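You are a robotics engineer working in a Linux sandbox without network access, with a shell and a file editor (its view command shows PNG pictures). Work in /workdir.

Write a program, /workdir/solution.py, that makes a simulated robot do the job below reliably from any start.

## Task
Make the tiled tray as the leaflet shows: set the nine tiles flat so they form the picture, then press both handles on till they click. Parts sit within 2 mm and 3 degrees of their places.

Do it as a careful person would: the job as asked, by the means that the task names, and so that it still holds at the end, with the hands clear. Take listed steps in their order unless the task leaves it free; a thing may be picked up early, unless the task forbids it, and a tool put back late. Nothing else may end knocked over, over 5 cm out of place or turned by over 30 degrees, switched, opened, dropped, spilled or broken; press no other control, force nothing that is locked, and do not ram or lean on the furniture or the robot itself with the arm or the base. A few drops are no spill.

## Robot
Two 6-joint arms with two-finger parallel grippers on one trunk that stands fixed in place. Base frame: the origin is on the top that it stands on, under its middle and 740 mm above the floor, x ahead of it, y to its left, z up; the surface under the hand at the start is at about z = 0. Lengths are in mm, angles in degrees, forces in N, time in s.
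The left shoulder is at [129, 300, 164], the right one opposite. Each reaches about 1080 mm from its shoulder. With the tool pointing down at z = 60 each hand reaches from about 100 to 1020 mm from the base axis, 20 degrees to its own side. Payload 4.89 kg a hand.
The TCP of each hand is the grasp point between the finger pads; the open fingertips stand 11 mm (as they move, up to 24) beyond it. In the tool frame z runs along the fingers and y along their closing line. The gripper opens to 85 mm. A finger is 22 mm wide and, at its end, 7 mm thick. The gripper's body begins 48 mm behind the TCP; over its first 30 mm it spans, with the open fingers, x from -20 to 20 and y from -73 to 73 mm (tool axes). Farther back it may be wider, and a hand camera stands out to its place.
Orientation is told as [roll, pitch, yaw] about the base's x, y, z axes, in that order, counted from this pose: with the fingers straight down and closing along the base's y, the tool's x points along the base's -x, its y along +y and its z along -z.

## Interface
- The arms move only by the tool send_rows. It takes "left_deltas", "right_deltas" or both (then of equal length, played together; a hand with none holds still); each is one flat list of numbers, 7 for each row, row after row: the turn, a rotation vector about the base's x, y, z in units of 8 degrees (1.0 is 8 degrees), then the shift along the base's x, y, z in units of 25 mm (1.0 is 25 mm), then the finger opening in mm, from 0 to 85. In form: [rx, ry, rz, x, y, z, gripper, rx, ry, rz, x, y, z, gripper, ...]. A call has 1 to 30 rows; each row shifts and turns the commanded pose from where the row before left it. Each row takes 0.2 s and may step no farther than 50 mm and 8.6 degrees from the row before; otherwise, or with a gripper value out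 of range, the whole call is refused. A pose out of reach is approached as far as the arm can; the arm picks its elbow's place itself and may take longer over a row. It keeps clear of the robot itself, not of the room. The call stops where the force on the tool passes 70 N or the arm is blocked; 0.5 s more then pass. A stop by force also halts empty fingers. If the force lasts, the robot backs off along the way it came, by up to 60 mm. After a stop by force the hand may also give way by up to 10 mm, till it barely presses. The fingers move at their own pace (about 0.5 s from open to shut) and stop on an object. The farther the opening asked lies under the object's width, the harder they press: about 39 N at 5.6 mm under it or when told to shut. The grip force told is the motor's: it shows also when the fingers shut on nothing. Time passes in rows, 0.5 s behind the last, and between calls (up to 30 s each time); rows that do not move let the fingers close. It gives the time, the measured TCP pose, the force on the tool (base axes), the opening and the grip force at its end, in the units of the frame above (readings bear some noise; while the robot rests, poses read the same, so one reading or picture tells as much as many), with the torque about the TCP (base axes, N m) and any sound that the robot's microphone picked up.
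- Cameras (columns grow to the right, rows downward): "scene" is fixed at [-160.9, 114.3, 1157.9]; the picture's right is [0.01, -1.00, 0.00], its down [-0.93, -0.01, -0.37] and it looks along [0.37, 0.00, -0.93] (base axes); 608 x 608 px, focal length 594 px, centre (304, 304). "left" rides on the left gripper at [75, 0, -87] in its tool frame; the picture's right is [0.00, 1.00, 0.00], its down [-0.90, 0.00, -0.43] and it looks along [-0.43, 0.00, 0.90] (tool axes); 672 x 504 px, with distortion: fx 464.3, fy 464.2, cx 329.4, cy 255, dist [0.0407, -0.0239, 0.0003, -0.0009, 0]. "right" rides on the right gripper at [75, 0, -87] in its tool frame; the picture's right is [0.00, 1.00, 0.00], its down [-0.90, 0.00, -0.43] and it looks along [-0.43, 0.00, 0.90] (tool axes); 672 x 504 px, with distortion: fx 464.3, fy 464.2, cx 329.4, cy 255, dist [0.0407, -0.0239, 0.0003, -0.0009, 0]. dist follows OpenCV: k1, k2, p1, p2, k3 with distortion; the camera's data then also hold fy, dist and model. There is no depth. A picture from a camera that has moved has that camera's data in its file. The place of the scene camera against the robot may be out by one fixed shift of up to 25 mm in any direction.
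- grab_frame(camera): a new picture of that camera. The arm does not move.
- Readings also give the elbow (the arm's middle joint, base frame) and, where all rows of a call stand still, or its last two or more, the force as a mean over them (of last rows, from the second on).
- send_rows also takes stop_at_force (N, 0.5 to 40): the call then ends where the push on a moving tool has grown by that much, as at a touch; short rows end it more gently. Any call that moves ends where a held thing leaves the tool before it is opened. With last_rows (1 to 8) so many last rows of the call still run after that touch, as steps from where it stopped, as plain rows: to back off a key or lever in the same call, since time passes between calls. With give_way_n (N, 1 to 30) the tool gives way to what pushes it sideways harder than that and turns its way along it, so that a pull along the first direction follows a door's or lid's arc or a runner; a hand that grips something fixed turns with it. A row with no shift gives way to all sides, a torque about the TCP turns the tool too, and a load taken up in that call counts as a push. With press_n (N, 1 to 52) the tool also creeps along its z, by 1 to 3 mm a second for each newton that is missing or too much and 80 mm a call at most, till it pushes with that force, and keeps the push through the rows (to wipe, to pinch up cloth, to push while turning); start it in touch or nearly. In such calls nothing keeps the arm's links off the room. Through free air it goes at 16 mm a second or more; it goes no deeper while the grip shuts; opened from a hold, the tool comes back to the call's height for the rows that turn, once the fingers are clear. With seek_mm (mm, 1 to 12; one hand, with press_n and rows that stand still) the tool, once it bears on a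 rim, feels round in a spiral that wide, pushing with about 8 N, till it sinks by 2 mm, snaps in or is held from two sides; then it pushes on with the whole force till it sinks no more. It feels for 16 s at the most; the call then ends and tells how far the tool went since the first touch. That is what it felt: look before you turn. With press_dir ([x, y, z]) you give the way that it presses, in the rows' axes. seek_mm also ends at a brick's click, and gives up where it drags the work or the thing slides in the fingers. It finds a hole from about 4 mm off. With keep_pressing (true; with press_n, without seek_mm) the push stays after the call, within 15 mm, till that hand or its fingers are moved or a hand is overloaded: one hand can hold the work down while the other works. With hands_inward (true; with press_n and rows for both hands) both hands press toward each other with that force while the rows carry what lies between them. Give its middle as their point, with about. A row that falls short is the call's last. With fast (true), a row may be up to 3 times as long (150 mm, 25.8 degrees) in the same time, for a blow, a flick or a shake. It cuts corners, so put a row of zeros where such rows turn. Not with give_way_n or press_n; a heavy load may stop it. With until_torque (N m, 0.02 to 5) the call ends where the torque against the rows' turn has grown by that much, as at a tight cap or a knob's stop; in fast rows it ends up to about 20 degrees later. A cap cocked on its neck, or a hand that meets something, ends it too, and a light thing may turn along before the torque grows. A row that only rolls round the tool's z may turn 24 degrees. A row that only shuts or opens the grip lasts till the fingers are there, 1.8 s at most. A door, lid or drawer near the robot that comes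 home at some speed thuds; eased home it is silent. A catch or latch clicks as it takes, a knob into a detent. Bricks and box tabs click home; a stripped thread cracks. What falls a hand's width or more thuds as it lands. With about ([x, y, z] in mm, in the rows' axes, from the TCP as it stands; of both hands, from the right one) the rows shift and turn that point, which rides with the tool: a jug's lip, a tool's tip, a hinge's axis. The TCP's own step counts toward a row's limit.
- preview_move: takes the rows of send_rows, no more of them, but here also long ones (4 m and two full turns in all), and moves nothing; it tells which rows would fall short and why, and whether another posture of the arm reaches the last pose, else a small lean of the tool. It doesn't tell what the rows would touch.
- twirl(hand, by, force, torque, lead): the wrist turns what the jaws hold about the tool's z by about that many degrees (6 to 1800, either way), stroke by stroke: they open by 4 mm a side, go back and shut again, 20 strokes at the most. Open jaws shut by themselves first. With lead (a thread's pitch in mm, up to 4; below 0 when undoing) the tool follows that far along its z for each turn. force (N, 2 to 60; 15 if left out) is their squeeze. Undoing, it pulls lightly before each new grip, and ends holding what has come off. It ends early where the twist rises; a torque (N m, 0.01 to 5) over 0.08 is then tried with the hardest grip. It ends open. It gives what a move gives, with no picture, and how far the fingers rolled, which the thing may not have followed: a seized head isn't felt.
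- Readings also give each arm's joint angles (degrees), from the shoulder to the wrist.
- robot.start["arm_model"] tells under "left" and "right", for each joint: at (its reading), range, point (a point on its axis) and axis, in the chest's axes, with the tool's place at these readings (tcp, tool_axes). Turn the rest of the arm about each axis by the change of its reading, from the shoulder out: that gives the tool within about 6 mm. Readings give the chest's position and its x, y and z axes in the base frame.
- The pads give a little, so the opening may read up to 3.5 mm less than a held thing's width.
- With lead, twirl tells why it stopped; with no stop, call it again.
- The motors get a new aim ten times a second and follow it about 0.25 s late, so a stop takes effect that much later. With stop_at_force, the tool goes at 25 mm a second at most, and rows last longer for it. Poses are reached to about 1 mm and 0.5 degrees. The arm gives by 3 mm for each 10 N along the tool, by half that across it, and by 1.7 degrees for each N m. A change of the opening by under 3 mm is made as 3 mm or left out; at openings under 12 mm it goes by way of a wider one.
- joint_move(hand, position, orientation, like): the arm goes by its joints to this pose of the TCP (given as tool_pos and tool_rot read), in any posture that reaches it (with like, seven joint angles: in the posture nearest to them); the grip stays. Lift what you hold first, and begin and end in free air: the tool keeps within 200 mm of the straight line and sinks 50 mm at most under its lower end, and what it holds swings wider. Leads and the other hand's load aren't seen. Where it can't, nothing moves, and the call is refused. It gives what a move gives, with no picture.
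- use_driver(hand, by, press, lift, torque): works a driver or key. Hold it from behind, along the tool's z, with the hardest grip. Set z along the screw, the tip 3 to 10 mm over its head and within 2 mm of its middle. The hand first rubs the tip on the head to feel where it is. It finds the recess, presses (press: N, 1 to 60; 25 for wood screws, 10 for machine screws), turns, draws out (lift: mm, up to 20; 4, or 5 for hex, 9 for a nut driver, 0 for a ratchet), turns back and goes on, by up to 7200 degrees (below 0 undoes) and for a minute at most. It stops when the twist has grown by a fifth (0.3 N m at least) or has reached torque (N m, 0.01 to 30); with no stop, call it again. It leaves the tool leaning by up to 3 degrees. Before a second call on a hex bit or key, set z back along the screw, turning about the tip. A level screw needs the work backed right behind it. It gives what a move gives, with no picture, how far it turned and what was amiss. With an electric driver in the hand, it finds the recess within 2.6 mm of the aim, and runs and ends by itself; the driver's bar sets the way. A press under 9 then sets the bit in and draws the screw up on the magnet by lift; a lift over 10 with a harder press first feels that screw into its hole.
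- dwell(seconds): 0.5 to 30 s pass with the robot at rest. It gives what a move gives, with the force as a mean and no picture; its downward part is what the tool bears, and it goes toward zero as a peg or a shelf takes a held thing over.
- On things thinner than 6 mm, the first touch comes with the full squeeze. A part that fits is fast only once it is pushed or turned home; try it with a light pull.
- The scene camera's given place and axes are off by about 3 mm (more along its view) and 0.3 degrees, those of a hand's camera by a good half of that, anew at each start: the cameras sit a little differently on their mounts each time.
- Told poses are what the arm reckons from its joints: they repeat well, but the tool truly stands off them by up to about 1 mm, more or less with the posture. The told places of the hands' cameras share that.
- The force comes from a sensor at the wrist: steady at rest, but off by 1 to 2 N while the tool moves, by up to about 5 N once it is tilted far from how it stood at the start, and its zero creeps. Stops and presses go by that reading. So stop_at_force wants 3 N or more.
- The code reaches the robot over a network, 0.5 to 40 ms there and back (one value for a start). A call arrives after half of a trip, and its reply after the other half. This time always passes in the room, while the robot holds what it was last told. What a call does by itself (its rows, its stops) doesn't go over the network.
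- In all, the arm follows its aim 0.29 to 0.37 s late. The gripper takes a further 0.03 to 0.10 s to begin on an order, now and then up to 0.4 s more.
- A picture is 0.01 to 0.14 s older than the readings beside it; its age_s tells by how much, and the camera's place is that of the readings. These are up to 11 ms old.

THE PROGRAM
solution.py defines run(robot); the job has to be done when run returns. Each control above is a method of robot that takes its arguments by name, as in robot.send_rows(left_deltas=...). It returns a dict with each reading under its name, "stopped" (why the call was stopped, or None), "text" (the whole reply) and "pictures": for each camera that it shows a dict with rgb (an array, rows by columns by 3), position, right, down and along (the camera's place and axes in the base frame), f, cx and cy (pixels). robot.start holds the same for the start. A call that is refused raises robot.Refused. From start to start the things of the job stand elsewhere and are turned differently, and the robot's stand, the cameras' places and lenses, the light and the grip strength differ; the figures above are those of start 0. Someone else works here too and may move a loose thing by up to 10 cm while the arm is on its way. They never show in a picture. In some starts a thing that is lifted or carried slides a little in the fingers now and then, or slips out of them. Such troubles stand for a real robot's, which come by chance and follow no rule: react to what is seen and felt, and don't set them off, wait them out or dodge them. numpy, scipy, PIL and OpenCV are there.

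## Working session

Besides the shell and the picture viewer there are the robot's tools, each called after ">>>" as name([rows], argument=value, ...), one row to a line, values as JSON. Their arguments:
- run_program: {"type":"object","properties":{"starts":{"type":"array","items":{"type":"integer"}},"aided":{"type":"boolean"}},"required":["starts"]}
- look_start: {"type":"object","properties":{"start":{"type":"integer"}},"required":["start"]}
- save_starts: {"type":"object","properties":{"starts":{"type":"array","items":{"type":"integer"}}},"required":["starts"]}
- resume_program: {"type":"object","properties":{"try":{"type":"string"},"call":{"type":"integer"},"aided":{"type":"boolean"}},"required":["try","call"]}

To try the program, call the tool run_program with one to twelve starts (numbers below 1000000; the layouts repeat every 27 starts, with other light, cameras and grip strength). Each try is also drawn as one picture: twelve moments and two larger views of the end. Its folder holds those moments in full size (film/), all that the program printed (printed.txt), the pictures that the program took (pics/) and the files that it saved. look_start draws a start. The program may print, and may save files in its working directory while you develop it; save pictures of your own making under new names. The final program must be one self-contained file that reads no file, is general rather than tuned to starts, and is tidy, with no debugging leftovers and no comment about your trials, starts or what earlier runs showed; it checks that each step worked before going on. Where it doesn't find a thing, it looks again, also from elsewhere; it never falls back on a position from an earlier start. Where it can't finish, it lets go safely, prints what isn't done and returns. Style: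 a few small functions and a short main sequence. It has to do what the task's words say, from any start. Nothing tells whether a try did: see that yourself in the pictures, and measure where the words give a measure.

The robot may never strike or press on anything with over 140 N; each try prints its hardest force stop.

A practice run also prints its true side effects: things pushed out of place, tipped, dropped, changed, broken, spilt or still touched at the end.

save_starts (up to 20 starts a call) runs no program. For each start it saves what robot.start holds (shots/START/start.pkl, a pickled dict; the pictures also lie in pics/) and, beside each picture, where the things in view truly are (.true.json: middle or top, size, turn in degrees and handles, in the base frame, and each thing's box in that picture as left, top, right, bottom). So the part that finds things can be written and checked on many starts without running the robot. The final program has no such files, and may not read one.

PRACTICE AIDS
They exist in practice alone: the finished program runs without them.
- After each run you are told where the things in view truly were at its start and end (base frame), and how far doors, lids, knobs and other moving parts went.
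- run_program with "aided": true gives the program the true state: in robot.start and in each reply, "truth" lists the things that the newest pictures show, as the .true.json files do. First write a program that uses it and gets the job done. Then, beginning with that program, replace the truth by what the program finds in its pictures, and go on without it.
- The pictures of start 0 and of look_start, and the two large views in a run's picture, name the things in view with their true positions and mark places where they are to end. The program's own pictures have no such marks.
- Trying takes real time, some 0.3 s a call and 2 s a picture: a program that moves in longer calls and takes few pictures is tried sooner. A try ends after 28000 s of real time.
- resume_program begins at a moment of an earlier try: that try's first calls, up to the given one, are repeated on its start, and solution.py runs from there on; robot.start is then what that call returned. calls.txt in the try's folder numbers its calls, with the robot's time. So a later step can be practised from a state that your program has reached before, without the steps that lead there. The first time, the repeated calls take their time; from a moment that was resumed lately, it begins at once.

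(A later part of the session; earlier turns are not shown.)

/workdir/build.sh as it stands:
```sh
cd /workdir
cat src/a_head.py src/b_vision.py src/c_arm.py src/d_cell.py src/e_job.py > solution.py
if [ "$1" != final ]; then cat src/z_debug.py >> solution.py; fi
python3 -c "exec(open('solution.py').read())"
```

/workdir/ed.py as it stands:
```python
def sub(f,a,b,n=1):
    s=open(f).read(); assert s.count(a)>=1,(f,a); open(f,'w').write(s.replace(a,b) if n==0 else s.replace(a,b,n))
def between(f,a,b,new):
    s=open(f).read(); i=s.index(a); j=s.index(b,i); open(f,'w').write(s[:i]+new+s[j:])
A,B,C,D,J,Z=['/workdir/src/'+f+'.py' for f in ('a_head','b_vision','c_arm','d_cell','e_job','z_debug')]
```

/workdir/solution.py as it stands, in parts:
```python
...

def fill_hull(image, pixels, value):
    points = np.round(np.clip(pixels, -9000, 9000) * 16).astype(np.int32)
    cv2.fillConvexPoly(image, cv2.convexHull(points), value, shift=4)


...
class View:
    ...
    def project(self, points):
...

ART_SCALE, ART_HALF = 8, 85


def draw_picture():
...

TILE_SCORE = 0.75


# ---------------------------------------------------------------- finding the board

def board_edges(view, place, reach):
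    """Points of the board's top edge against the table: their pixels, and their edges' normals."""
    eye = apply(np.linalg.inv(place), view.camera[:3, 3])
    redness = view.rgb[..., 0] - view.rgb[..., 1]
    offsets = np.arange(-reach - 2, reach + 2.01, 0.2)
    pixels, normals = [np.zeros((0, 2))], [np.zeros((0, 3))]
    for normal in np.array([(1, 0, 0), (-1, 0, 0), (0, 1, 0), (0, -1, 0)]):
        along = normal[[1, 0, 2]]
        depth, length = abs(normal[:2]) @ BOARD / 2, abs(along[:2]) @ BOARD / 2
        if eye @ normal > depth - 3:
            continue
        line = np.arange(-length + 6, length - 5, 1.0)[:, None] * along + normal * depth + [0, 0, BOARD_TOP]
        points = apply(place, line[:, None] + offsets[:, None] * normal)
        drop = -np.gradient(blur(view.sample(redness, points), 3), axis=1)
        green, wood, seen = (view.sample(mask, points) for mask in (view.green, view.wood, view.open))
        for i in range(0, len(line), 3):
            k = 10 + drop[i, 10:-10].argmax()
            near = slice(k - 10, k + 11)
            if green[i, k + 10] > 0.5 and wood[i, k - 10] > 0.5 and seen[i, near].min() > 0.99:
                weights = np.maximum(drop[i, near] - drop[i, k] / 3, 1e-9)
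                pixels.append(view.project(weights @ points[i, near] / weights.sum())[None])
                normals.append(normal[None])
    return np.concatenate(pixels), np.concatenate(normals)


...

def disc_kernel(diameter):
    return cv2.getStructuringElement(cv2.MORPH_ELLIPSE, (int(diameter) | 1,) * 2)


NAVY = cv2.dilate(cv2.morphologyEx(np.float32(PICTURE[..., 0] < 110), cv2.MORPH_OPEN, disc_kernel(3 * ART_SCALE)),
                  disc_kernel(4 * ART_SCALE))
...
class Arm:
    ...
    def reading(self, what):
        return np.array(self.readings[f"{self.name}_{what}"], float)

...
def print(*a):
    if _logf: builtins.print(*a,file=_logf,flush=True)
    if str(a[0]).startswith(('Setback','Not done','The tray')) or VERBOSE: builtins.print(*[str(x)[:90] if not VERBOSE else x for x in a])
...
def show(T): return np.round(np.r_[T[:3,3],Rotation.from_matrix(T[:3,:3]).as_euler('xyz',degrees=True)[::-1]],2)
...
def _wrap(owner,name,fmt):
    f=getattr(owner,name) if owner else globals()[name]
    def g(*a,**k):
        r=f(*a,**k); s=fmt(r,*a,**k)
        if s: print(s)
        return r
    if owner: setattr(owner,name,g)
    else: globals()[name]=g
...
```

>>> resume_program(try="030_start108", call=147)

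```text
start 108: the program crashed; ended at 829 s after 380 calls; force stops 0; side effects: none; picture: runs/037_start108/film.png
truly, at the start (base frame, mm): oak board middle [337.0, -23.0, 12.0], turned 179.0 degrees; sun tile middle [260.0, -336.0, 5.0], turned -121.0 degrees; flag tile middle [441.0, 246.0, 5.0], turned 43.0 degrees; swallow tile middle [313.0, 134.0, 5.0], turned 76.0 degrees; foresail tile middle [122.0, -108.0, 5.0], turned 29.0 degrees; mainsail tile middle [147.0, 169.0, 5.0], turned 3.0 degrees; lighthouse tile middle [157.0, 70.0, 5.0], turned -75.0 degrees; sardine tile middle [277.0, -188.0, 5.0], turned 95.0 degrees; hull tile middle [264.0, -478.0, 5.0], turned -86.0 degrees; tray handle middle [322.0, 303.0, 8.0], turned -66.0 degrees; tray handle middle [172.0, -326.0, 8.0], turned -1.0 degrees; grout box middle [692.0, 457.0, 85.0], turned -86.0 degrees; leaflet middle [605.0, -83.0, 133.0], turned -81.0 degrees
truly, at the end (base frame, mm): oak board middle [337.0, -23.0, 12.0], turned 179.0 degrees; sun tile middle [390.0, -78.0, 19.0], turned 179.0 degrees; flag tile middle [336.0, -77.0, 19.0], turned 179.0 degrees; swallow tile middle [282.0, -77.0, 19.0], turned 179.0 degrees; foresail tile middle [390.0, -25.0, 19.0], turned 179.0 degrees; mainsail tile middle [336.0, -24.0, 19.0], turned 179.0 degrees; lighthouse tile middle [282.0, -22.0, 19.0], turned 179.0 degrees; sardine tile middle [392.0, 30.0, 19.0], turned 179.0 degrees; hull tile middle [338.0, 31.0, 19.0], turned 179.0 degrees; wave tile middle [284.0, 32.0, 19.0], turned 179.0 degrees; tray handle middle [322.0, 303.0, 8.0], turned -66.0 degrees; tray handle middle [172.0, -326.0, 8.0], turned -1.0 degrees; leaflet middle [605.0, -83.0, 133.0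], turned -81.0 degrees
Setback: DROP 1 lighthouse [ -0.31  18.14  42.   -31.62] look 16
Setback: slipped out
Setback: DROP 2 lighthouse [-73.98  80.66  47.94 -11.73] look 19
Setback: slipped out
Setback: the lighthouse isn't where it was
Setback: DROP 3 lighthouse [-45.34 -65.63  50.02  15.28] look 40
Setback: slipped out
Setback: DROP 4 mainsail [-9.36 -5.22 49.9  -9.23] look 46
Setback: slipped out
Setback: DROP 5 wave [ 51.04 -47.84  48.3    8.31] look 53
Setback: slipped out
tiles done
```

```bash
cd /workdir && grep -vE "^   [a-z]+ |^   (first|second)|fit (sun|swallow|flag|foresail)" runs/037_start108/log.txt | sed -n 8,75p | cut -c1-170; grep -E "^   lighthouse" runs/037_start108/log.txt; grep -c INHAND runs/030_*/log.txt; grep INHAND runs/030_start108/log.txt | cut -c1-90
```

```text
calibrated left [-0.25  0.27 -2.8  -0.19 -0.08  0.1 ] board [336.63 -23.16   0.   179.03   0.     0.  ]
  board by left [336.35 -23.22   0.   179.02   0.     0.  ] look 15
plan lighthouse: left pick [157.88  70.56  21.5   14.69   0.  ] put [281.86 -22.29  35.5  -90.98   0.  ] previews 19 looks 15 t 374.9 cpu 48
    fit lighthouse look 16 [ 0.41 -0.39  0.    0.08  0.    0.  ] 0.97
  picked lighthouse gap 49.9 dz [ 0.    0.27 -0.3 ]
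Setback: DROP 1 lighthouse [ -0.31  18.14  42.   -31.62] look 16
Setback: slipped out
survey: looks 17 board [336.35 -23.22   0.   179.02   0.     0.  ] missing []
  board by left [336.82 -23.19   0.   179.03   0.     0.  ] look 18
plan lighthouse: left pick [341.15 -42.16  47.52 -35.39 -10.37] put [295.33 -22.49  38.54  -0.97   0.  ] previews 26 looks 18 t 407.6 cpu 51
    fit lighthouse look 19 [-0.31 -0.07 -0.05  1.77  0.1  -0.32] 0.93
  picked lighthouse gap 50.9 dz [ 0.09 -0.    0.11]
Setback: DROP 2 lighthouse [-73.98  80.66  47.94 -11.73] look 19
Setback: slipped out
survey: looks 20 board [336.82 -23.19   0.   179.03   0.     0.  ] missing []
  board by left [336.7  -22.99   0.   179.01   0.     0.  ] look 21
plan lighthouse: none previews 31 looks 21 t 435.8 cpu 54
plan lighthouse: right pick [ 405.8  -146.53   21.64  -92.34   55.  ] put [ 353.06  178.15   21.64 -173.77   55.  ] previews 34 looks 21 t 448.4 cpu 56
calibrated right [ 1.09  1.65 -2.85  0.13  0.14  0.26] board [336.67 -23.86   0.   178.7    0.     0.  ]
    fit lighthouse look 28 None 0.46
Setback: the lighthouse isn't where it was
    handles look 34 [(array([312.42, 321.44,   9.91,  23.99,   0.  ,  94.  ]), 0.87)]
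    handles look 35 [(array([311.03, 323.37,   9.91,  23.91,   0.  ,  94.  ]), 0.94)]
    handles look 36 [(array([313.09, 323.3 ,   9.91,  23.87,   0.  ,  94.  ]), 0.91)]
    handles look 38 [(array([ 149.13, -325.7 ,    9.91,   88.68,    0.  ,   94.  ]), 0.91)]
survey: looks 38 board [336.67 -23.86   0.   178.7    0.     0.  ] missing []
  board by right [336.9  -23.96   0.   178.72   0.     0.  ] look 39
plan lighthouse: right pick [ 405.12 -147.21   22.46   85.1   -22.82] put [282.12 -35.75  36.69  88.72   0.  ] previews 56 looks 39 t 579.4 cpu 88
    fit lighthouse look 40 [-0.13 -0.76  4.47  0.07 -3.2  -0.5 ] 0.98
  picked lighthouse gap 49.9 dz [ 0.    0.12 -0.21]
Setback: DROP 3 lighthouse [-45.34 -65.63  50.02  15.28] look 40
Setback: slipped out
survey: looks 41 board [336.9  -23.96   0.   178.72   0.     0.  ] missing []
  board by right [337.01 -23.97   0.   178.8    0.     0.  ] look 42
plan lighthouse: right pick [384.34  39.69  42.55 104.07  -0.83] put [282.53 -22.83  37.37  88.8    0.  ] previews 63 looks 42 t 609.0 cpu 92
    fit lighthouse look 43 [ 0.35 -0.72 -0.02 -0.11  0.   -0.  ] 0.97
  picked lighthouse gap 49.9 dz [-0.   -0.05  0.85]
  INHAND [(array([ 0.02, -0.38,  0.06, -0.26,  0.64,  0.78]), 0.957)]
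  aim board [ 0.48 -0.35 -0.07] held [  0.01   0.25  14.22  90.21   0.   180.  ]
  DOWN True [-0.35  0.95  3.78 -0.14 -0.1 ] [-0.1 -1.4 -0.2]
  TAMP lighthouse True [ 0.04 -0.1   0.44 -0.23  0.3 ]
    fit lighthouse look 45 [ 1.13 -0.64  0.   -0.02  0.    0.  ] 0.97
  SEAT [ 1.13 -0.64  0.   -0.02  0.    0.  ]
plan mainsail: right pick [146.59 168.93  21.5   92.55   0.  ] put [336.54 -23.61  35.5  -91.27   0.  ] previews 68 looks 45 t 637.9 cpu 94
    fit mainsail look 46 [ 0.39  0.26  0.   -0.24  0.    0.  ] 0.99
  picked mainsail gap 49.9 dz [0.  0.1 0.6]
Setback: DROP 4 mainsail [-9.36 -5.22 49.9  -9.23] look 46
Setback: slipped out
survey: looks 47 board [336.54 -23.61   0.   178.73   0.     0.  ] missing []
  board by right [336.93 -23.95   0.   178.76   0.     0.  ] look 48
    fit lighthouse look 48 [ 0.54 -0.58  0.   -0.04  0.    0.  ] 0.96
  TAMP mainsail True [ 6.77  4.35 10.44 -9.46 -0.  ]
  TAMP mainsail True [ 0.17 -0.15  4.14 -0.06  0.2 ]
  TAMP mainsail True [-0.13  0.15  0.64 -0.06  0.2 ]
    fit mainsail look 49 [-0.22 -0.73  0.   -0.15  0.    0.  ] 0.98
  SEAT [-0.22 -0.73  0.   -0.15  0.    0.  ]
plan sardine: right pick [ 275.87 -188.45   21.5     5.32    0.  ] put [392.6   29.36  35.5   88.76   0.  ] previews 76 looks 49 t 696.0 cpu 96
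    fit sardine look 50 [-0.14 -1.3   0.    0.19  0.    0.  ] 0.97
  picked sardine gap 49.9 dz [0.   0.27 0.7 ]
  INHAND [(array([-0.12, -0.01,  0.69, -0.2 ,  0.18, -0.32]), 0.933)]
  aim board [ 0.58 -0.72  0.13] held [   0.2     0.86   12.2    89.86   -0.   -180.  ]
  DOWN True [ 0.5   0.34  3.6  -0.05 -0.  ] [-0.3 -0.6  1.2]
  TAMP sardine True [ 0.79 -0.12  0.84  0.11 -0.3 ]
    fit sardine look 52 [-0.85  0.29  0.    0.24  0.    0.  ] 0.97
  SEAT [-0.85  0.29  0.    0.24  0.    0.  ]
plan wave: right pick [265.28 439.48  21.5  161.53   0.  ] put [282.93  32.33  35.5   -1.11   0.  ] previews 111 looks 52 t 726.0 cpu 99
    fit wave look 53 [ 0.52  0.24  0.   -0.24  0.    0.  ] 0.96
  picked wave gap 49.9 dz [ 0.09 -0.    1.6 ]
   lighthouse [157.88  70.56  10.   -75.31   0.     0.  ]
   lighthouse [332.37 -36.95  30.9  145.14  10.36   2.94]
   lighthouse [ 406.49 -129.51   10.    177.66    0.      0.  ]
   lighthouse [ 406.85 -130.4    15.81  175.1     2.54  -22.82]
   lighthouse [ 384.07   39.82   29.19 -165.93   -0.99   -0.83]
runs/030_start100/log.txt:9
runs/030_start101/log.txt:9
runs/030_start102/log.txt:9
runs/030_start103/log.txt:9
runs/030_start104/log.txt:9
runs/030_start105/log.txt:9
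runs/030_start106/log.txt:9
runs/030_start107/log.txt:9
runs/030_start108/log.txt:9
runs/030_start24/log.txt:9
  INHAND [(array([ 0.1 , -0.15,  1.11,  0.33,  0.37, -0.05]), 0.939)]
  INHAND [(array([-0.08,  0.19,  1.11,  0.13, -0.34,  0.61]), 0.947)]
  INHAND [(array([-0.1 , -0.05,  0.7 ,  0.45,  1.09,  0.53]), 0.953)]
  INHAND [(array([-0.39, -1.86, -0.9 ,  0.15,  0.01,  0.68]), 0.91)]
  INHAND [(array([ 0.05, -0.16,  1.15, -0.09, -0.28,  0.26]), 0.951)]
  INHAND [(array([-0.06,  0.66, -0.46, -0.23, -0.04,  0.66]), 0.957)]
  INHAND [(array([-0.17,  0.5 ,  0.8 ,  0.05, -0.06, -0.48]), 0.936)]
  INHAND [(array([ 0.67, -0.04,  1.29, -0.18, -0.07,  0.02]), 0.972)]
  INHAND [(array([ 0.02,  0.45, -0.12, -0.28, -0.14,  1.13]), 0.953)]
```

```bash
cd /workdir && cat > /tmp/e.py <<'EOF'
exec(open('/workdir/ed.py').read())
import re
s=open(J).read()
s=re.sub(r'^ *print\("  [A-Z]+".*\n','',s,flags=re.M)
open(J,'w').write(s)
sub(B,'''

TILE_SCORE = 0.75
''','')
sub(B,'ART_SCALE, ART_HALF = 8, 85\n','ART_SCALE, ART_HALF = 8, 85\nTILE_SCORE = 0.75      # how well a face has to match for a tile to count as found\n')
sub(B,'''def disc_kernel(diameter):
    return cv2.getStructuringElement(cv2.MORPH_ELLIPSE, (int(diameter) | 1,) * 2)


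''','')
f=A if 'def fill_hull' in open(A).read() else B
sub(f,'def fill_hull(','''def disc_kernel(diameter):
    return cv2.getStructuringElement(cv2.MORPH_ELLIPSE, (int(diameter) | 1,) * 2)


def fill_hull(''')
sub(B,'''            near = slice(k - 10, k + 11)
            if green[i, k + 10] > 0.5 and wood[i, k - 10] > 0.5 and seen[i, near].min() > 0.99:
                weights = np.maximum(drop[i, near] - drop[i, k] / 3, 1e-9)
                pixels.append(view.project(weights @ points[i, near] / weights.sum())[None])
''','''            span = slice(k - 10, k + 11)
            if green[i, k + 10] > 0.5 and wood[i, k - 10] > 0.5 and seen[i, span].min() > 0.99:
                weights = np.maximum(drop[i, span] - drop[i, k] / 3, 1e-9)
                pixels.append(view.project(weights @ points[i, span] / weights.sum())[None])
''')
open(Z,'a').write('''
import sys
_feel=Arm.feel
def _dfeel(arm,pose,*a,**k):
    r=_feel(arm,pose,*a,**k); print('  FEEL',sys._getframe(1).f_code.co_name,r,arm.pose-pose,arm.reading('force')); return r
Arm.feel=_dfeel
_wrap(Arm,'send',lambda r,arm,rows,**k: 'press_n' in k and f"  PRESS {k} {arm.pose}")
_wrap(None,'fit_held_tile',lambda r,view,name,place: f"  INHAND {None if r is None else show(np.linalg.inv(place)@r)}")
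_wrap(None,'blue_share',lambda r,*a: f"  SHARE {r:.2f}")
''')
EOF
python3 /tmp/e.py && sh build.sh final && grep -n "print(" solution.py; wc solution.py; awk 'length>120' solution.py | wc -l; python3 -m pyflakes solution.py 2>&1 | head; python3 -m pycodestyle --max-line-length=120 solution.py 2>&1 | head -20; sh build.sh
```

```text
1499:        print("Setback:", setback)
1563:    print("The tray is made." if checked else f"Not done: {', '.join(left) or 'the last check'}.")
 1563  8975 71553 solution.py
5
python3.13: No module named pyflakes
python3.13: No module named pycodestyle
```

>>> run_program(starts=[109,110,111,112,113,114,115,116,117,118,119,120])

```text
start 109: the program ran to its end; ended at 754 s after 471 calls; force stops 0; side effects: none; picture: runs/038_start109/film.png
truly, at the start (base frame, mm): oak board middle [320.0, 50.0, 12.0], turned 175.0 degrees; sun tile middle [123.0, 19.0, 5.0], turned -110.0 degrees; flag tile middle [333.0, 535.0, 5.0], turned 89.0 degrees; swallow tile middle [381.0, 260.0, 5.0], turned -29.0 degrees; foresail tile middle [80.0, -235.0, 5.0], turned 103.0 degrees; mainsail tile middle [443.0, 362.0, 5.0], turned 178.0 degrees; lighthouse tile middle [156.0, 299.0, 5.0], turned -17.0 degrees; sardine tile middle [309.0, -117.0, 5.0], turned -67.0 degrees; hull tile middle [125.0, -90.0, 5.0], turned -72.0 degrees; wave tile middle [321.0, 355.0, 5.0], turned 149.0 degrees; tray handle middle [495.0, 455.0, 8.0], turned -106.0 degrees; tray handle middle [275.0, -352.0, 8.0], turned -171.0 degrees; leaflet middle [630.0, 80.0, 133.0], turned -88.0 degrees; grout box middle [692.0, 557.0, 85.0], turned -86.0 degrees
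truly, at the end (base frame, mm): oak board middle [321.0, 50.0, 12.0], turned 175.0 degrees; sun tile middle [271.0, 108.0, 19.0], turned -5.0 degrees; flag tile middle [325.0, 104.0, 19.0], turned -5.0 degrees; swallow tile middle [379.0, 100.0, 19.0], turned -5.0 degrees; foresail tile middle [266.0, 54.0, 19.0], turned -5.0 degrees; mainsail tile middle [321.0, 50.0, 19.0], turned -4.0 degrees; lighthouse tile middle [374.0, 46.0, 19.0], turned -5.0 degrees; sardine tile middle [262.0, 0.0, 19.0], turned -5.0 degrees; hull tile middle [317.0, -3.0, 19.0], turned -5.0 degrees; wave tile middle [371.0, -8.0, 19.0], turned -5.0 degrees; tray handle middle [214.0, 59.0, 35.0], turned 175.0 degrees; tray handle middle [427.0, 42.0, 35.0], turned 175.0 degrees
Setback: the left arm fell short: stopped in row 5 (left hand): the held thing left the tool; the c
Setback: the foresail isn't where it was
Setback: the left arm fell short: stopped in row 7 (left hand): the held thing left the tool; the c
The tray is made.

start 110: the program ran to its end; ended at 655 s after 407 calls; force stops 0; side effects: none; picture: runs/038_start110/film.png
truly, at the start (base frame, mm): oak board middle [172.0, -192.0, 12.0], turned -92.0 degrees; sun tile middle [320.0, -226.0, 5.0], turned 175.0 degrees; flag tile middle [401.0, 37.0, 5.0], turned -173.0 degrees; swallow tile middle [285.0, 74.0, 5.0], turned -21.0 degrees; foresail tile middle [237.0, -398.0, 5.0], turned 64.0 degrees; mainsail tile middle [402.0, 129.0, 5.0], turned -159.0 degrees; lighthouse tile middle [395.0, 267.0, 5.0], turned -165.0 degrees; sardine tile middle [447.0, -213.0, 5.0], turned 92.0 degrees; hull tile middle [319.0, -42.0, 5.0], turned 77.0 degrees; wave tile middle [304.0, 210.0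, 5.0], turned -148.0 degrees; tray handle middle [94.0, 149.0, 8.0], turned -17.0 degrees; tray handle middle [371.0, -335.0, 8.0], turned 102.0 degrees; leaflet middle [616.0, -71.0, 133.0], turned -81.0 degrees; grout box middle [692.0, 357.0, 85.0], turned -86.0 degrees; felt pad box middle [642.0, -611.0, 55.0], turned -100.0 degrees; cork sheet box middle [642.0, -603.0, 20.0], turned -94.0 degrees
truly, at the end (base frame, mm): oak board middle [172.0, -192.0, 12.0], turned -92.0 degrees; sun tile middle [228.0, -139.0, 19.0], turned -92.0 degrees; flag tile middle [227.0, -194.0, 19.0], turned -92.0 degrees; swallow tile middle [226.0, -247.0, 19.0], turned -92.0 degrees; foresail tile middle [174.0, -138.0, 19.0], turned -92.0 degrees; mainsail tile middle [172.0, -192.0, 19.0], turned -92.0 degrees; lighthouse tile middle [171.0, -247.0, 19.0], turned -92.0 degrees; sardine tile middle [120.0, -136.0, 19.0], turned -92.0 degrees; hull tile middle [118.0, -191.0, 19.0], turned -92.0 degrees; wave tile middle [116.0, -245.0, 19.0], turned -92.0 degrees; tray handle middle [176.0, -85.0, 35.0], turned 88.0 degrees; tray handle middle [169.0, -299.0, 35.0], turned 88.0 degrees
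The tray is made.

start 111: the program ran to its end; ended at 685 s after 435 calls; force stops 0; side effects: none; picture: runs/038_start111/film.png
truly, at the start (base frame, mm): oak board middle [345.0, -124.0, 12.0], turned -91.0 degrees; sun tile middle [416.0, -298.0, 5.0], turned -35.0 degrees; flag tile middle [223.0, 82.0, 5.0], turned 25.0 degrees; swallow tile middle [111.0, 58.0, 5.0], turned 6.0 degrees; foresail tile middle [178.0, -223.0, 5.0], turned 85.0 degrees; mainsail tile middle [325.0, 268.0, 5.0], turned 146.0 degrees; lighthouse tile middle [426.0, 97.0, 5.0], turned 9.0 degrees; sardine tile middle [130.0, -305.0, 5.0], turned -105.0 degrees; hull tile middle [394.0, -426.0, 5.0], turned -134.0 degrees; wave tile middle [327.0, 168.0, 5.0], turned -100.0 degrees; tray handle middle [216.0, -490.0, 8.0], turned -102.0 degrees; grout box middle [692.0, 357.0, 85.0], turned -86.0 degrees; leaflet middle [597.0, -218.0, 133.0], turned -88.0 degrees
truly, at the end (base frame, mm): oak board middle [345.0, -124.0, 12.0], turned -91.0 degrees; sun tile middle [401.0, -71.0, 19.0], turned -91.0 degrees; flag tile middle [399.0, -125.0, 19.0], turned -91.0 degrees; swallow tile middle [397.0, -180.0, 19.0], turned -91.0 degrees; foresail tile middle [346.0, -70.0, 19.0], turned -91.0 degrees; mainsail tile middle [345.0, -124.0, 19.0], turned -91.0 degrees; lighthouse tile middle [344.0, -178.0, 19.0], turned -91.0 degrees; sardine tile middle [292.0, -69.0, 19.0], turned -91.0 degrees; wave tile middle [289.0, -177.0, 19.0], turned -91.0 degrees; tray handle middle [342.0, -231.0, 35.0], turned 89.0 degrees
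Setback: the fingers didn't come down beside the sardine
The tray is made.

start 112: the program ran to its end; ended at 733 s after 460 calls; force stops 0; side effects: none; picture: runs/038_start112/film.png
truly, at the start (base frame, mm): oak board middle [252.0, -97.0, 12.0], turned -13.0 degrees; swallow tile middle [550.0, 154.0, 5.0], turned 59.0 degrees; foresail tile middle [255.0, -378.0, 5.0], turned 62.0 degrees; mainsail tile middle [241.0, 181.0, 5.0], turned 105.0 degrees; lighthouse tile middle [325.0, 232.0, 5.0], turned -102.0 degrees; sardine tile middle [220.0, -274.0, 5.0], turned -160.0 degrees; hull tile middle [371.0, -324.0, 5.0], turned -139.0 degrees; wave tile middle [194.0, 96.0, 5.0], turned 32.0 degrees; tray handle middle [429.0, 327.0, 8.0], turned -129.0 degrees; tray handle middle [282.0, -480.0, 8.0], turned 128.0 degrees; leaflet middle [618.0, -157.0, 133.0], turned -86.0 degrees; grout box middle [692.0, 407.0, 85.0], turned -86.0 degrees
truly, at the end (base frame, mm): oak board middle [252.0, -97.0, 12.0], turned -13.0 degrees; swallow tile middle [318.0, -55.0, 19.0], turned -13.0 degrees; lighthouse tile middle [305.0, -109.0, 19.0], turned -13.0 degrees; wave tile middle [294.0, -162.0, 19.0], turned -12.0 degrees; tray handle middle [357.0, -120.0, 35.0], turned 167.0 degrees
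Setback: no arm can take the first handle
The tray is made.

start 113: the program ran to its end; ended at 740 s after 560 calls; force stops 0; side effects: none; picture: runs/038_start113/film.png
truly, at the start (base frame, mm): oak board middle [302.0, -116.0, 12.0], turned -90.0 degrees; sun tile middle [452.0, -359.0, 5.0], turned -96.0 degrees; flag tile middle [319.0, 95.0, 5.0], turned 161.0 degrees; swallow tile middle [237.0, 53.0, 5.0], turned -3.0 degrees; foresail tile middle [77.0, -181.0, 5.0], turned -102.0 degrees; mainsail tile middle [359.0, 314.0, 5.0], turned 157.0 degrees; lighthouse tile middle [113.0, -36.0, 5.0], turned 143.0 degrees; sardine tile middle [446.0, -280.0, 5.0], turned -119.0 degrees; hull tile middle [307.0, -355.0, 5.0], turned -96.0 degrees; wave tile middle [401.0, 99.0, 5.0], turned 95.0 degrees; tray handle middle [349.0, 200.0, 8.0], turned 102.0 degrees; grout box middle [692.0, 357.0, 85.0], turned -86.0 degrees; leaflet middle [589.0, 0.0, 133.0], turned -83.0 degrees; felt pad box middle [642.0, -611.0, 55.0], turned -100.0 degrees
truly, at the end (base frame, mm): oak board middle [302.0, -116.0, 12.0], turned -90.0 degrees; sun tile middle [357.0, -61.0, 19.0], turned -90.0 degrees; flag tile middle [356.0, -116.0, 19.0], turned -90.0 degrees; swallow tile middle [356.0, -170.0, 19.0], turned -90.0 degrees; foresail tile middle [302.0, -62.0, 19.0], turned -90.0 degrees; mainsail tile middle [302.0, -116.0, 19.0], turned -90.0 degrees; lighthouse tile middle [302.0, -170.0, 19.0], turned -90.0 degrees; sardine tile middle [248.0, -62.0, 19.0], turned -91.0 degrees; hull tile middle [248.0, -116.0, 19.0], turned -90.0 degrees; wave tile middle [248.0, -171.0, 19.0], turned -90.0 degrees; tray handle middle [302.0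, -9.0, 35.0], turned 90.0 degrees; tray handle middle [303.0, -223.0, 35.0], turned 90.0 degrees
Setback: the right arm fell short: stopped in row 6 (right hand): the held thing left the tool; the
Setback: no arm can take the sardine
Setback: the sardine doesn't go into its pocket
The tray is made.

start 114: the program ran to its end; ended at 738 s after 471 calls; force stops 0; side effects: none; picture: runs/038_start114/film.png
truly, at the start (base frame, mm): oak board middle [297.0, -32.0, 12.0], turned -90.0 degrees; sun tile middle [102.0, -292.0, 5.0], turned 17.0 degrees; flag tile middle [139.0, 258.0, 5.0], turned 90.0 degrees; swallow tile middle [430.0, 150.0, 5.0], turned -179.0 degrees; foresail tile middle [149.0, -70.0, 5.0], turned 52.0 degrees; mainsail tile middle [218.0, 133.0, 5.0], turned 7.0 degrees; lighthouse tile middle [437.0, 26.0, 5.0], turned 8.0 degrees; sardine tile middle [394.0, -340.0, 5.0], turned 105.0 degrees; hull tile middle [295.0, -211.0, 5.0], turned -105.0 degrees; wave tile middle [452.0, 271.0, 5.0], turned 15.0 degrees; tray handle middle [327.0, 234.0, 8.0], turned 30.0 degrees; tray handle middle [376.0, -480.0, 8.0], turned 11.0 degrees; grout box middle [692.0, 457.0, 85.0], turned -86.0 degrees; leaflet middle [601.0, -108.0, 133.0], turned -93.0 degrees
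truly, at the end (base frame, mm): oak board middle [297.0, -32.0, 12.0], turned -90.0 degrees; sun tile middle [351.0, 22.0, 19.0], turned -90.0 degrees; flag tile middle [351.0, -33.0, 19.0], turned -90.0 degrees; swallow tile middle [351.0, -87.0, 19.0], turned -90.0 degrees; foresail tile middle [296.0, 21.0, 19.0], turned -90.0 degrees; mainsail tile middle [296.0, -32.0, 19.0], turned -90.0 degrees; lighthouse tile middle [297.0, -87.0, 19.0], turned -90.0 degrees; sardine tile middle [242.0, 22.0, 19.0], turned -90.0 degrees; hull tile middle [242.0, -32.0, 19.0], turned -90.0 degrees; wave tile middle [243.0, -87.0, 19.0], turned -90.0 degrees; tray handle middle [297.0, 75.0, 35.0], turned 90.0 degrees; tray handle middle [297.0, -139.0, 35.0], turned 90.0 degrees
Setback: the sun isn't where it was
Setback: the right arm fell short: stopped in row 9 (right hand): the held thing left the tool; the
The tray is made.

start 115: the program ran to its end; ended at 710 s after 442 calls; force stops 0; side effects: none; picture: runs/038_start115/film.png
truly, at the start (base frame, mm): oak board middle [329.0, 21.0, 12.0], turned 179.0 degrees; sun tile middle [327.0, -165.0, 5.0], turned -54.0 degrees; flag tile middle [85.0, 124.0, 5.0], turned -18.0 degrees; swallow tile middle [438.0, -168.0, 5.0], turned 169.0 degrees; foresail tile middle [146.0, -91.0, 5.0], turned -176.0 degrees; mainsail tile middle [143.0, 45.0, 5.0], turned -23.0 degrees; lighthouse tile middle [413.0, 193.0, 5.0], turned -46.0 degrees; sardine tile middle [71.0, -200.0, 5.0], turned -123.0 degrees; hull tile middle [424.0, -290.0, 5.0], turned -97.0 degrees; wave tile middle [241.0, 268.0, 5.0], turned -51.0 degrees; tray handle middle [362.0, 321.0, 8.0], turned -18.0 degrees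; tray handle middle [208.0, -323.0, 8.0], turned -86.0 degrees; leaflet middle [621.0, -54.0, 133.0], turned -83.0 degrees; grout box middle [692.0, 458.0, 85.0], turned -86.0 degrees
truly, at the end (base frame, mm): oak board middle [329.0, 21.0, 12.0], turned 179.0 degrees; sun tile middle [383.0, -34.0, 19.0], turned 179.0 degrees; flag tile middle [329.0, -33.0, 19.0], turned 179.0 degrees; swallow tile middle [274.0, -33.0, 19.0], turned 179.0 degrees; foresail tile middle [383.0, 21.0, 19.0], turned 179.0 degrees; mainsail tile middle [329.0, 21.0, 19.0], turned 179.0 degrees; lighthouse tile middle [275.0, 22.0, 19.0], turned 179.0 degrees; sardine tile middle [384.0, 75.0, 19.0], turned 179.0 degrees; hull tile middle [330.0, 76.0, 19.0], turned 179.0 degrees; wave tile middle [275.0, 76.0, 19.0], turned 179.0 degrees; tray handle middle [436.0, 20.0, 35.0], turned -1.0 degrees; tray handle middle [222.0, 22.0, 35.0], turned 0.0 degrees
The tray is made.

start 116: the program ran to its end; ended at 773 s after 479 calls; force stops 0; side effects: none; picture: runs/038_start116/film.png
truly, at the start (base frame, mm): oak board middle [323.0, -123.0, 12.0], turned -88.0 degrees; sun tile middle [277.0, -484.0, 5.0], turned 104.0 degrees; swallow tile middle [398.0, 113.0, 5.0], turned -1.0 degrees; foresail tile middle [243.0, -354.0, 5.0], turned 141.0 degrees; mainsail tile middle [159.0, -75.0, 5.0], turned 170.0 degrees; lighthouse tile middle [392.0, 201.0, 5.0], turned 51.0 degrees; sardine tile middle [332.0, -377.0, 5.0], turned -49.0 degrees; hull tile middle [184.0, -564.0, 5.0], turned 138.0 degrees; wave tile middle [313.0, 60.0, 5.0], turned -144.0 degrees; tray handle middle [209.0, 166.0, 8.0], turned 116.0 degrees; tray handle middle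 [139.0, -260.0, 8.0], turned 99.0 degrees; leaflet middle [593.0, -150.0, 133.0], turned -89.0 degrees; grout box middle [692.0, 357.0, 85.0], turned -86.0 degrees
truly, at the end (base frame, mm): oak board middle [323.0, -122.0, 12.0], turned -88.0 degrees; sun tile middle [375.0, -66.0, 19.0], turned -88.0 degrees; flag tile middle [377.0, -121.0, 19.0], turned -88.0 degrees; swallow tile middle [379.0, -174.0, 19.0], turned -88.0 degrees; foresail tile middle [321.0, -69.0, 19.0], turned -88.0 degrees; mainsail tile middle [322.0, -123.0, 19.0], turned -88.0 degrees; lighthouse tile middle [325.0, -177.0, 19.0], turned -88.0 degrees; sardine tile middle [266.0, -69.0, 19.0], turned -88.0 degrees; hull tile middle [268.0, -124.0, 19.0], turned -88.0 degrees; wave tile middle [271.0, -179.0, 19.0], turned -88.0 degrees; tray handle middle [326.0, -229.0, 35.0], turned -88.0 degrees; tray handle middle [319.0, -16.0, 35.0], turned 92.0 degrees
Setback: the fingers didn't come down beside the sardine
Setback: the first handle isn't where it was
The tray is made.

start 117: the program ran to its end; ended at 776 s after 495 calls; force stops 0; side effects: none; picture: runs/038_start117/film.png
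truly, at the start (base frame, mm): oak board middle [310.0, 78.0, 12.0], turned -90.0 degrees; sun tile middle [106.0, -3.0, 5.0], turned -142.0 degrees; flag tile middle [161.0, 161.0, 5.0], turned 112.0 degrees; swallow tile middle [455.0, 391.0, 5.0], turned -112.0 degrees; foresail tile middle [416.0, -109.0, 5.0], turned 71.0 degrees; mainsail tile middle [392.0, 281.0, 5.0], turned -30.0 degrees; lighthouse tile middle [254.0, 260.0, 5.0], turned 83.0 degrees; sardine tile middle [352.0, -399.0, 5.0], turned -139.0 degrees; hull tile middle [406.0, -234.0, 5.0], turned 119.0 degrees; wave tile middle [310.0, 379.0, 5.0], turned 61.0 degrees; tray handle middle [146.0, -230.0, 8.0], turned -176.0 degrees; leaflet middle [622.0, 99.0, 133.0], turned -93.0 degrees; grout box middle [692.0, 557.0, 85.0], turned -86.0 degrees
truly, at the end (base frame, mm): oak board middle [310.0, 78.0, 12.0], turned -90.0 degrees; sun tile middle [365.0, 132.0, 19.0], turned -90.0 degrees; flag tile middle [365.0, 78.0, 19.0], turned -90.0 degrees; swallow tile middle [364.0, 24.0, 19.0], turned -90.0 degrees; foresail tile middle [311.0, 132.0, 19.0], turned -90.0 degrees; mainsail tile middle [311.0, 78.0, 19.0], turned -90.0 degrees; lighthouse tile middle [310.0, 24.0, 19.0], turned -90.0 degrees; sardine tile middle [257.0, 133.0, 19.0], turned -90.0 degrees; hull tile middle [256.0, 79.0, 19.0], turned -90.0 degrees; wave tile middle [256.0, 25.0, 19.0], turned -90.0 degrees; tray handle middle [311.0, 185.0, 35.0], turned 90.0 degrees; tray handle middle [310.0, -29.0, 35.0], turned 90.0 degrees
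Setback: the sun isn't where it was
Setback: the right arm fell short: stopped in row 1 (right hand): the held thing left the tool; the
Setback: the sardine isn't in its pocket
Setback: the sardine isn't in its pocket
The tray is made.

start 118: the program ran to its end; ended at 781 s after 451 calls; force stops 0; side effects: none; picture: runs/038_start118/film.png
truly, at the start (base frame, mm): oak board middle [277.0, -131.0, 12.0], turned 4.0 degrees; sun tile middle [216.0, -294.0, 5.0], turned -3.0 degrees; flag tile middle [124.0, 238.0, 5.0], turned -56.0 degrees; swallow tile middle [302.0, 48.0, 5.0], turned -133.0 degrees; foresail tile middle [229.0, -388.0, 5.0], turned -69.0 degrees; lighthouse tile middle [303.0, 156.0, 5.0], turned -26.0 degrees; sardine tile middle [100.0, -548.0, 5.0], turned 12.0 degrees; hull tile middle [409.0, -365.0, 5.0], turned 6.0 degrees; wave tile middle [437.0, 37.0, 5.0], turned 106.0 degrees; tray handle middle [421.0, 146.0, 8.0], turned 51.0 degrees; tray handle middle [427.0, -549.0, 8.0], turned 156.0 degrees; leaflet middle [599.0, -249.0, 133.0], turned -87.0 degrees; grout box middle [692.0, 357.0, 85.0], turned -86.0 degrees; felt pad box middle [642.0, -611.0, 55.0], turned -100.0 degrees
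truly, at the end (base frame, mm): oak board middle [277.0, -131.0, 12.0], turned 4.0 degrees; flag tile middle [281.0, -186.0, 19.0], turned -176.0 degrees; swallow tile middle [227.0, -188.0, 19.0], turned -176.0 degrees; foresail tile middle [331.0, -128.0, 19.0], turned -176.0 degrees; mainsail tile middle [277.0, -132.0, 19.0], turned -176.0 degrees; lighthouse tile middle [223.0, -134.0, 19.0], turned -176.0 degrees; sardine tile middle [327.0, -74.0, 19.0], turned -176.0 degrees; hull tile middle [273.0, -76.0, 19.0], turned -176.0 degrees; wave tile middle [219.0, -81.0, 19.0], turned -176.0 degrees; tray handle middle [384.0, -124.0, 35.0], turned 4.0 degrees; tray handle middle [170.0, -138.0, 35.0], turned 4.0 degrees
The tray is made.

start 119: the program ran to its end; ended at 762 s after 528 calls; force stops 0; side effects: none; picture: runs/038_start119/film.png
truly, at the start (base frame, mm): oak board middle [328.0, -84.0, 12.0], turned 178.0 degrees; sun tile middle [372.0, -359.0, 5.0], turned 94.0 degrees; flag tile middle [252.0, 204.0, 5.0], turned 110.0 degrees; swallow tile middle [463.0, 106.0, 5.0], turned -58.0 degrees; foresail tile middle [55.0, -150.0, 5.0], turned -82.0 degrees; mainsail tile middle [298.0, 108.0, 5.0], turned 43.0 degrees; lighthouse tile middle [455.0, 222.0, 5.0], turned -103.0 degrees; sardine tile middle [423.0, -259.0, 5.0], turned -111.0 degrees; wave tile middle [156.0, 135.0, 5.0], turned 166.0 degrees; tray handle middle [250.0, 362.0, 8.0], turned -111.0 degrees; leaflet middle [609.0, -175.0, 133.0], turned -100.0 degrees; grout box middle [692.0, 407.0, 85.0], turned -86.0 degrees
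truly, at the end (base frame, mm): oak board middle [328.0, -84.0, 12.0], turned 178.0 degrees; sun tile middle [276.0, -28.0, 19.0], turned -2.0 degrees; flag tile middle [330.0, -30.0, 19.0], turned -2.0 degrees; swallow tile middle [384.0, -31.0, 19.0], turned -2.0 degrees; foresail tile middle [273.0, -82.0, 19.0], turned -2.0 degrees; mainsail tile middle [328.0, -84.0, 19.0], turned -2.0 degrees; lighthouse tile middle [382.0, -86.0, 19.0], turned -2.0 degrees; sardine tile middle [272.0, -137.0, 19.0], turned -2.0 degrees; hull tile middle [326.0, -138.0, 19.0], turned -2.0 degrees; wave tile middle [380.0, -140.0, 19.0], turned -2.0 degrees; tray handle middle [221.0, -80.0, 35.0], turned 178.0 degrees; tray handle middle [435.0, -88.0, 35.0], turned 178.0 degrees
Setback: the swallow isn't where it was
The tray is made.

start 120: the program ran to its end; ended at 1764 s after 1414 calls; force stops 1, the hardest at 86 N; side effects: none; picture: runs/038_start120/film.png
truly, at the start (base frame, mm): oak board middle [329.0, 193.0, 12.0], turned -93.0 degrees; flag tile middle [228.0, 418.0, 5.0], turned 26.0 degrees; swallow tile middle [444.0, 517.0, 5.0], turned 133.0 degrees; mainsail tile middle [108.0, 29.0, 5.0], turned 167.0 degrees; lighthouse tile middle [242.0, 574.0, 5.0], turned 102.0 degrees; hull tile middle [367.0, -148.0, 5.0], turned 81.0 degrees; wave tile middle [364.0, 382.0, 5.0], turned 36.0 degrees; tray handle middle [179.0, 506.0, 21.0], turned -76.0 degrees; tray handle middle [101.0, -83.0, 8.0], turned -8.0 degrees; felt pad box middle [642.0, -311.0, 55.0], turned -100.0 degrees; cork sheet box middle [642.0, -303.0, 20.0], turned -94.0 degrees; grout box middle [692.0, 657.0, 85.0], turned -86.0 degrees
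truly, at the end (base frame, mm): oak board middle [330.0, 193.0, 12.0], turned -93.0 degrees; sun tile middle [387.0, 244.0, 19.0], turned -93.0 degrees; flag tile middle [384.0, 190.0, 19.0], turned -93.0 degrees; swallow tile middle [381.0, 136.0, 19.0], turned -93.0 degrees; foresail tile middle [333.0, 248.0, 19.0], turned -93.0 degrees; mainsail tile middle [330.0, 192.0, 19.0], turned -93.0 degrees; lighthouse tile middle [327.0, 139.0, 19.0], turned -93.0 degrees; sardine tile middle [219.0, -150.0, 5.0], turned -146.0 degrees; hull tile middle [276.0, 196.0, 19.0], turned -93.0 degrees; wave tile middle [272.0, 142.0, 19.0], turned -93.0 degrees; tray handle middle [179.0, 506.0, 21.0], turned -76.0 degrees; tray handle middle [101.0, -83.0, 8.0], turned -8.0 degrees
Setback: the swallow doesn't lie flat
Setback: there is no way to carry the flag
Setback: there is no way to carry the mainsail
Setback: the right arm fell short: out of its reach
Setback: the right arm fell short: stopped in row 2 (right hand): the force on the tool passed its 
Setback: the right arm fell short: out of its reach
Setback: the fingers didn't close on the sardine
Not done: sardine, first handle, second handle.
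```

```bash
cd /workdir && grep -vE "^    fit |^   (sun|flag|swallow|foresail|mainsail|lighthouse|hull|wave|first|second)|handles look|board by|aim board|FEEL pick_up True|picked|INHAND" runs/038_start120/log.txt | cut -c1-230 | head -90; head -30 runs/038_start120/log.txt | grep "^   [a-z]"
```

```text
survey: looks 8 board [333. 193.   0. -93.   0.   0.] missing []
   sardine [ 274.97 -324.04   10.    134.12    0.      0.  ]
plan sun: left pick [281.97 -13.65  21.5  -61.03   0.  ] put [390.28 244.57  35.5   -3.     0.  ] previews 12 looks 8 t 92.0 cpu 53
calibrated left [ 2.18  0.49 -6.79 -0.4   0.02  0.37] board [329.08 192.38   0.   -92.72   0.     0.  ]
  FEEL lay_in True [0.47 0.31 7.2  0.36 0.2 ] [0.7 0.4 0.4]
  FEEL tamp True [-0.34  0.08  3.14 -0.05 -0.  ] [ 1.2  0.6 -0.5]
plan swallow: left pick [446.28 517.12  21.5   43.6    0.  ] put [382.31 135.25  35.5  177.15   0.  ] previews 24 looks 18 t 156.9 cpu 55
  FEEL lay_in True [ 1.76  0.26  7.9  -0.04  0.4 ] [1.2 0.5 0.5]
  FEEL tamp True [ 0.85 -0.15  6.84 -0.01 -0.2 ] [0.5 0.5 0. ]
  PRESS {'press_n': 5} [ 382.7  134.6   50.6 -137.9   -0.2]
  FEEL tamp True [-0.25 -0.25  6.84  0.39  0.4 ] [ 0.9  0.3 -0.3]
  PRESS {'press_n': 5} [ 382.3  133.9   49.8 -137.8    0. ]
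  FEEL tamp True [ 0.25 -0.05  7.04  0.29  0.1 ] [ 0.5  0.2 -0.5]
Setback: the swallow doesn't lie flat
survey: looks 21 board [330.57 191.95   0.   -92.69   0.     0.  ] missing []
   sardine [ 274.97 -324.04   10.    134.12    0.      0.  ]
  FEEL tamp True [ 0.31  0.19  6.94 -0.19 -0.1 ] [0.5 0.  0.4]
  PRESS {'press_n': 5} [382.1 135.5  47.  -48.   -0.4]
  FEEL tamp True [-0.3  -0.49  3.14  0.21  0.1 ] [0.4 0.8 0.6]
plan flag: right pick [226.8  410.13  21.5  116.31   0.  ] put [383.57 190.23  35.5   -2.71   0.  ] previews 43 looks 23 t 248.8 cpu 61
calibrated right [-1.98 -0.26 -4.29  0.07  0.16  0.09] board [329.37 192.8    0.   -93.22   0.     0.  ]
Setback: there is no way to carry the flag
  FEEL put_back True [-0.1  0.  22.   0.   0. ] [-1.  -0.9 -0.8]
survey: looks 32 board [329.89 193.08   0.   -93.24   0.     0.  ] missing []
   sardine [ 274.97 -324.04   10.    134.12    0.      0.  ]
plan flag: none previews 155 looks 33 t 319.5 cpu 67
plan flag: right pick [232.08 407.83  24.21 115.62 -30.  ] put [239.61 -59.63  24.21  -2.06 -30.  ] previews 157 looks 33 t 319.5 cpu 68
  FEEL set_down True [ 0.   -0.1   7.2   0.05  0.  ] [-2.1 -1.8  0.9]
plan flag: right pick [250.   -60.    21.5   87.94   0.  ] put [383.99 189.59  35.5   86.8    0.  ] previews 161 looks 34 t 350.2 cpu 69
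  FEEL lay_in True [ 0.16  0.72  7.1  -0.1  -0.2 ] [-0.5  0.1 -0.5]
  FEEL tamp True [-0.14  0.11  3.24  0.14  0.1 ] [ 0.1 -1.1 -0.2]
plan foresail: right pick [158.3  114.37  21.5   -7.32   0.  ] put [332.2  247.08  35.5   -3.24   0.  ] previews 166 looks 37 t 381.1 cpu 70
  FEEL lay_in True [0.45 0.54 7.   0.09 0.1 ] [-1.  -1.6 -1. ]
  FEEL tamp True [ 0.22 -0.04  3.44  0.13  0.2 ] [-0.8 -0.3 -0.3]
plan lighthouse: none previews 247 looks 40 t 422.6 cpu 74
plan lighthouse: left pick [256.79 575.97  24.21  11.85  30.  ] put [347.37 517.34  24.21  44.91  30.  ] previews 249 looks 40 t 422.6 cpu 75
  FEEL set_down True [0.4 0.6 8.1 0.  0. ] [-1.   0.1  0. ]
plan lighthouse: left pick [340.   510.    21.5   44.91   0.  ] put [326.84 138.61  35.5  176.77   0.  ] previews 253 looks 41 t 453.0 cpu 76
  FEEL lay_in True [ 0.54  0.88  7.6   0.11 -0.1 ] [ 0.5  1.3 -0.4]
  FEEL tamp True [ 0.06  0.29  3.14 -0.17  0.  ] [ 0.6  1.  -0.3]
plan mainsail: left pick [111.55  29.42  21.5  -13.58   0.  ] put [328.43 192.25  35.5   87.27   0.  ] previews 259 looks 45 t 491.7 cpu 77
Setback: there is no way to carry the mainsail
  FEEL put_back True [ 0.  -0.5 21.3  0.   0.1] [-0.1  0.7  0. ]
survey: looks 49 board [328.43 192.25   0.   -92.73   0.     0.  ] missing []
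   sardine [ 272.85 -324.18   10.    134.18    0.      0.  ]
plan mainsail: none previews 297 looks 50 t 557.6 cpu 90
plan mainsail: right pick [117.16  27.84  24.21 -13.34  30.  ] put [ 228.62 -144.18   24.21   34.05   30.  ] previews 335 looks 50 t 557.6 cpu 96
Setback: the right arm fell short: out of its reach
   !! t 582.5 right [148.7   10.1   94.1  -11.76  28.6 ] gap 75.9 ['stopped in row 2 (right hand): the force on the tool passed its limit at 86 N (the readings are from after the stop) (hand on the other arm); the commanded pose i
Setback: the right arm fell short: stopped in row 2 (right hand): the force on the tool passed its limit at 86 N (the readings are from after the stop) (hand on the other arm); the commanded pose is now the measured one
Setback: the right arm fell short: out of its reach
survey: looks 57 board [329.54 192.62   0.   -93.17   0.     0.  ] missing []
   sardine [ 272.86 -324.44   10.    134.24    0.      0.  ]
plan mainsail: none previews 367 looks 58 t 644.7 cpu 111
plan mainsail: right pick [123.19  26.75  23.19 -13.16  45.  ] put [ 234.44 -152.79   23.19  -10.95   45.  ] previews 410 looks 58 t 644.7 cpu 118
  FEEL set_down True [ 0.   -0.1   7.3   0.05 -0.2 ] [ 0.9 -1.  -2.5]
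plan mainsail: right pick [ 220.   -150.     21.5   -10.95    0.  ] put [329.73 192.85  35.5   86.82   0.  ] previews 415 looks 59 t 690.4 cpu 119
  FEEL lay_in True [ 0.4   0.58 12.9  -0.15  0.1 ] [-0.3 -1.3 -0.9]
  FEEL tamp True [ 0.29  0.33  3.24  0.15 -0.1 ] [-1.3 -0.9  0. ]
plan sardine: none previews 419 looks 62 t 740.9 cpu 120
plan sardine: right pick [ 280.31 -317.18   24.21   44.24   30.  ] put [ 320.38 -269.35   24.21    3.56   30.  ] previews 421 looks 62 t 740.9 cpu 137
  FEEL set_down True [ 0.1  0.3  6.8 -0.  -0.3] [-0.1 -0.2 -2.3]
plan sardine: none previews 442 looks 63 t 794.9 cpu 139
plan sardine: right pick [ 315.37 -269.67   23.64    3.56   15.  ] put [ 224.46 -146.99   23.64   34.05   15.  ] previews 444 looks 63 t 794.9 cpu 162
Setback: the fingers didn't close on the sardine
survey: looks 65 board [329.31 192.87   0.   -93.25   0.     0.  ] missing []
   sardine [ 268.33 -298.63   10.     92.78    0.      0.  ]
plan sardine: none previews 484 looks 66 t 859.1 cpu 166
plan sardine: right pick [ 278.72 -298.12   24.21    2.78   30.  ] put [ 228.62 -144.18   24.21   34.05   30.  ] previews 486 looks 66 t 859.1 cpu 186
  FEEL set_down True [ 0.1   0.2   7.6  -0.05  0.1 ] [-0.2  1.2 -1.3]
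plan sardine: none previews 507 looks 67 t 918.9 cpu 188
plan sardine: right pick [ 220.   -150.     21.5    34.05    0.  ] put [ 220.   -150.     21.5    34.05    0.  ] previews 509 looks 67 t 918.9 cpu 206
  FEEL set_down True [-0.3  0.3  7.3  0.  -0.1] [ 0.3 -0.5 -2.2]
plan sardine: none previews 530 looks 68 t 975.6 cpu 208
plan sardine: right pick [ 224.46 -146.99   23.64   34.05   15.  ] put [ 224.46 -146.99   23.64   34.05   15.  ] previews 532 looks 68 t 975.6 cpu 225
  FEEL set_down True [-0.6  -0.1   7.2   0.04  0.1 ] [ 0.5  0.7 -1.9]
plan wave: none previews 575 looks 69 t 1031.5 cpu 228
plan wave: right pick [363.08 380.9   23.64  35.3  -15.  ] put [276.07 -33.68  23.64  43.15 -15.  ] previews 587 looks 69 t 1031.5 cpu 246
  FEEL set_down True [ 0.6  0.4  7.2  0.  -0.1] [-0.5 -0.3 -0.8]
plan wave: right pick [280.   -30.    21.5  133.15   0.  ] put [272.3  141.58  35.5   -3.25   0.  ] previews 592 looks 70 t 1093.9 cpu 247
  FEEL lay_in True [ 0.07  0.18  7.7  -0.2  -0.2 ] [-0.1 -0.5 -1.2]
  FEEL tamp True [ 0.28 -0.31  3.24  0.21 -0.2 ] [-0.2  0.1 -1.4]
plan hull: right pick [ 367.63 -147.61   21.5    -8.93    0.  ] put [275.37 195.82  35.5  176.79   0.  ] previews 597 looks 73 t 1134.6 cpu 248
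  FEEL lay_in True [-0.36  0.4  13.    0.44  0.2 ] [ 0.   0.  -1.3]
  FEEL tamp True [ 0.03 -0.22  3.34  0.21 -0.1 ] [ 0.  -0.5 -1.7]
plan sardine: none previews 619 looks 76 t 1181.1 cpu 250
plan sardine: right pick [ 220.   -150.     21.5   124.05    0.  ] put [ 220.   -150.     21.5    34.05    0.  ] previews 621 looks 76 t 1181.1 cpu 268
  FEEL set_down True [ 0.2 -0.1  7.   0.   0. ] [-0.4 -1.  -0.4]
plan sardine: none previews 642 looks 77 t 1240.3 cpu 270
plan sardine: right pick [ 216.99 -145.54   23.64  124.05   15.  ] put [ 224.46 -146.99   23.64   34.05   15.  ] previews 644 looks 77 t 1240.3 cpu 288
   sun [ 281.97  -13.65   10.   -151.03    0.      0.  ]
   hull [ 367.77 -146.93   10.     81.33    0.      0.  ]
   sardine [ 274.97 -324.04   10.    134.12    0.      0.  ]
   mainsail [111.55  29.42  10.   166.42   0.     0.  ]
   first handle [ 81.26 -79.18   9.91  81.62  -0.    94.  ]
   wave [367.48 384.01  10.    35.3    0.     0.  ]
   lighthouse [246.61 573.84  10.   101.85   0.     0.  ]
   swallow [446.28 517.12  10.   133.6    0.     0.  ]
   flag [226.8  410.13  10.    26.31   0.     0.  ]
   second handle [184.53 506.15   0.    13.86   0.     0.  ]
   foresail [158.3  114.37  10.   -97.32   0.     0.  ]
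```

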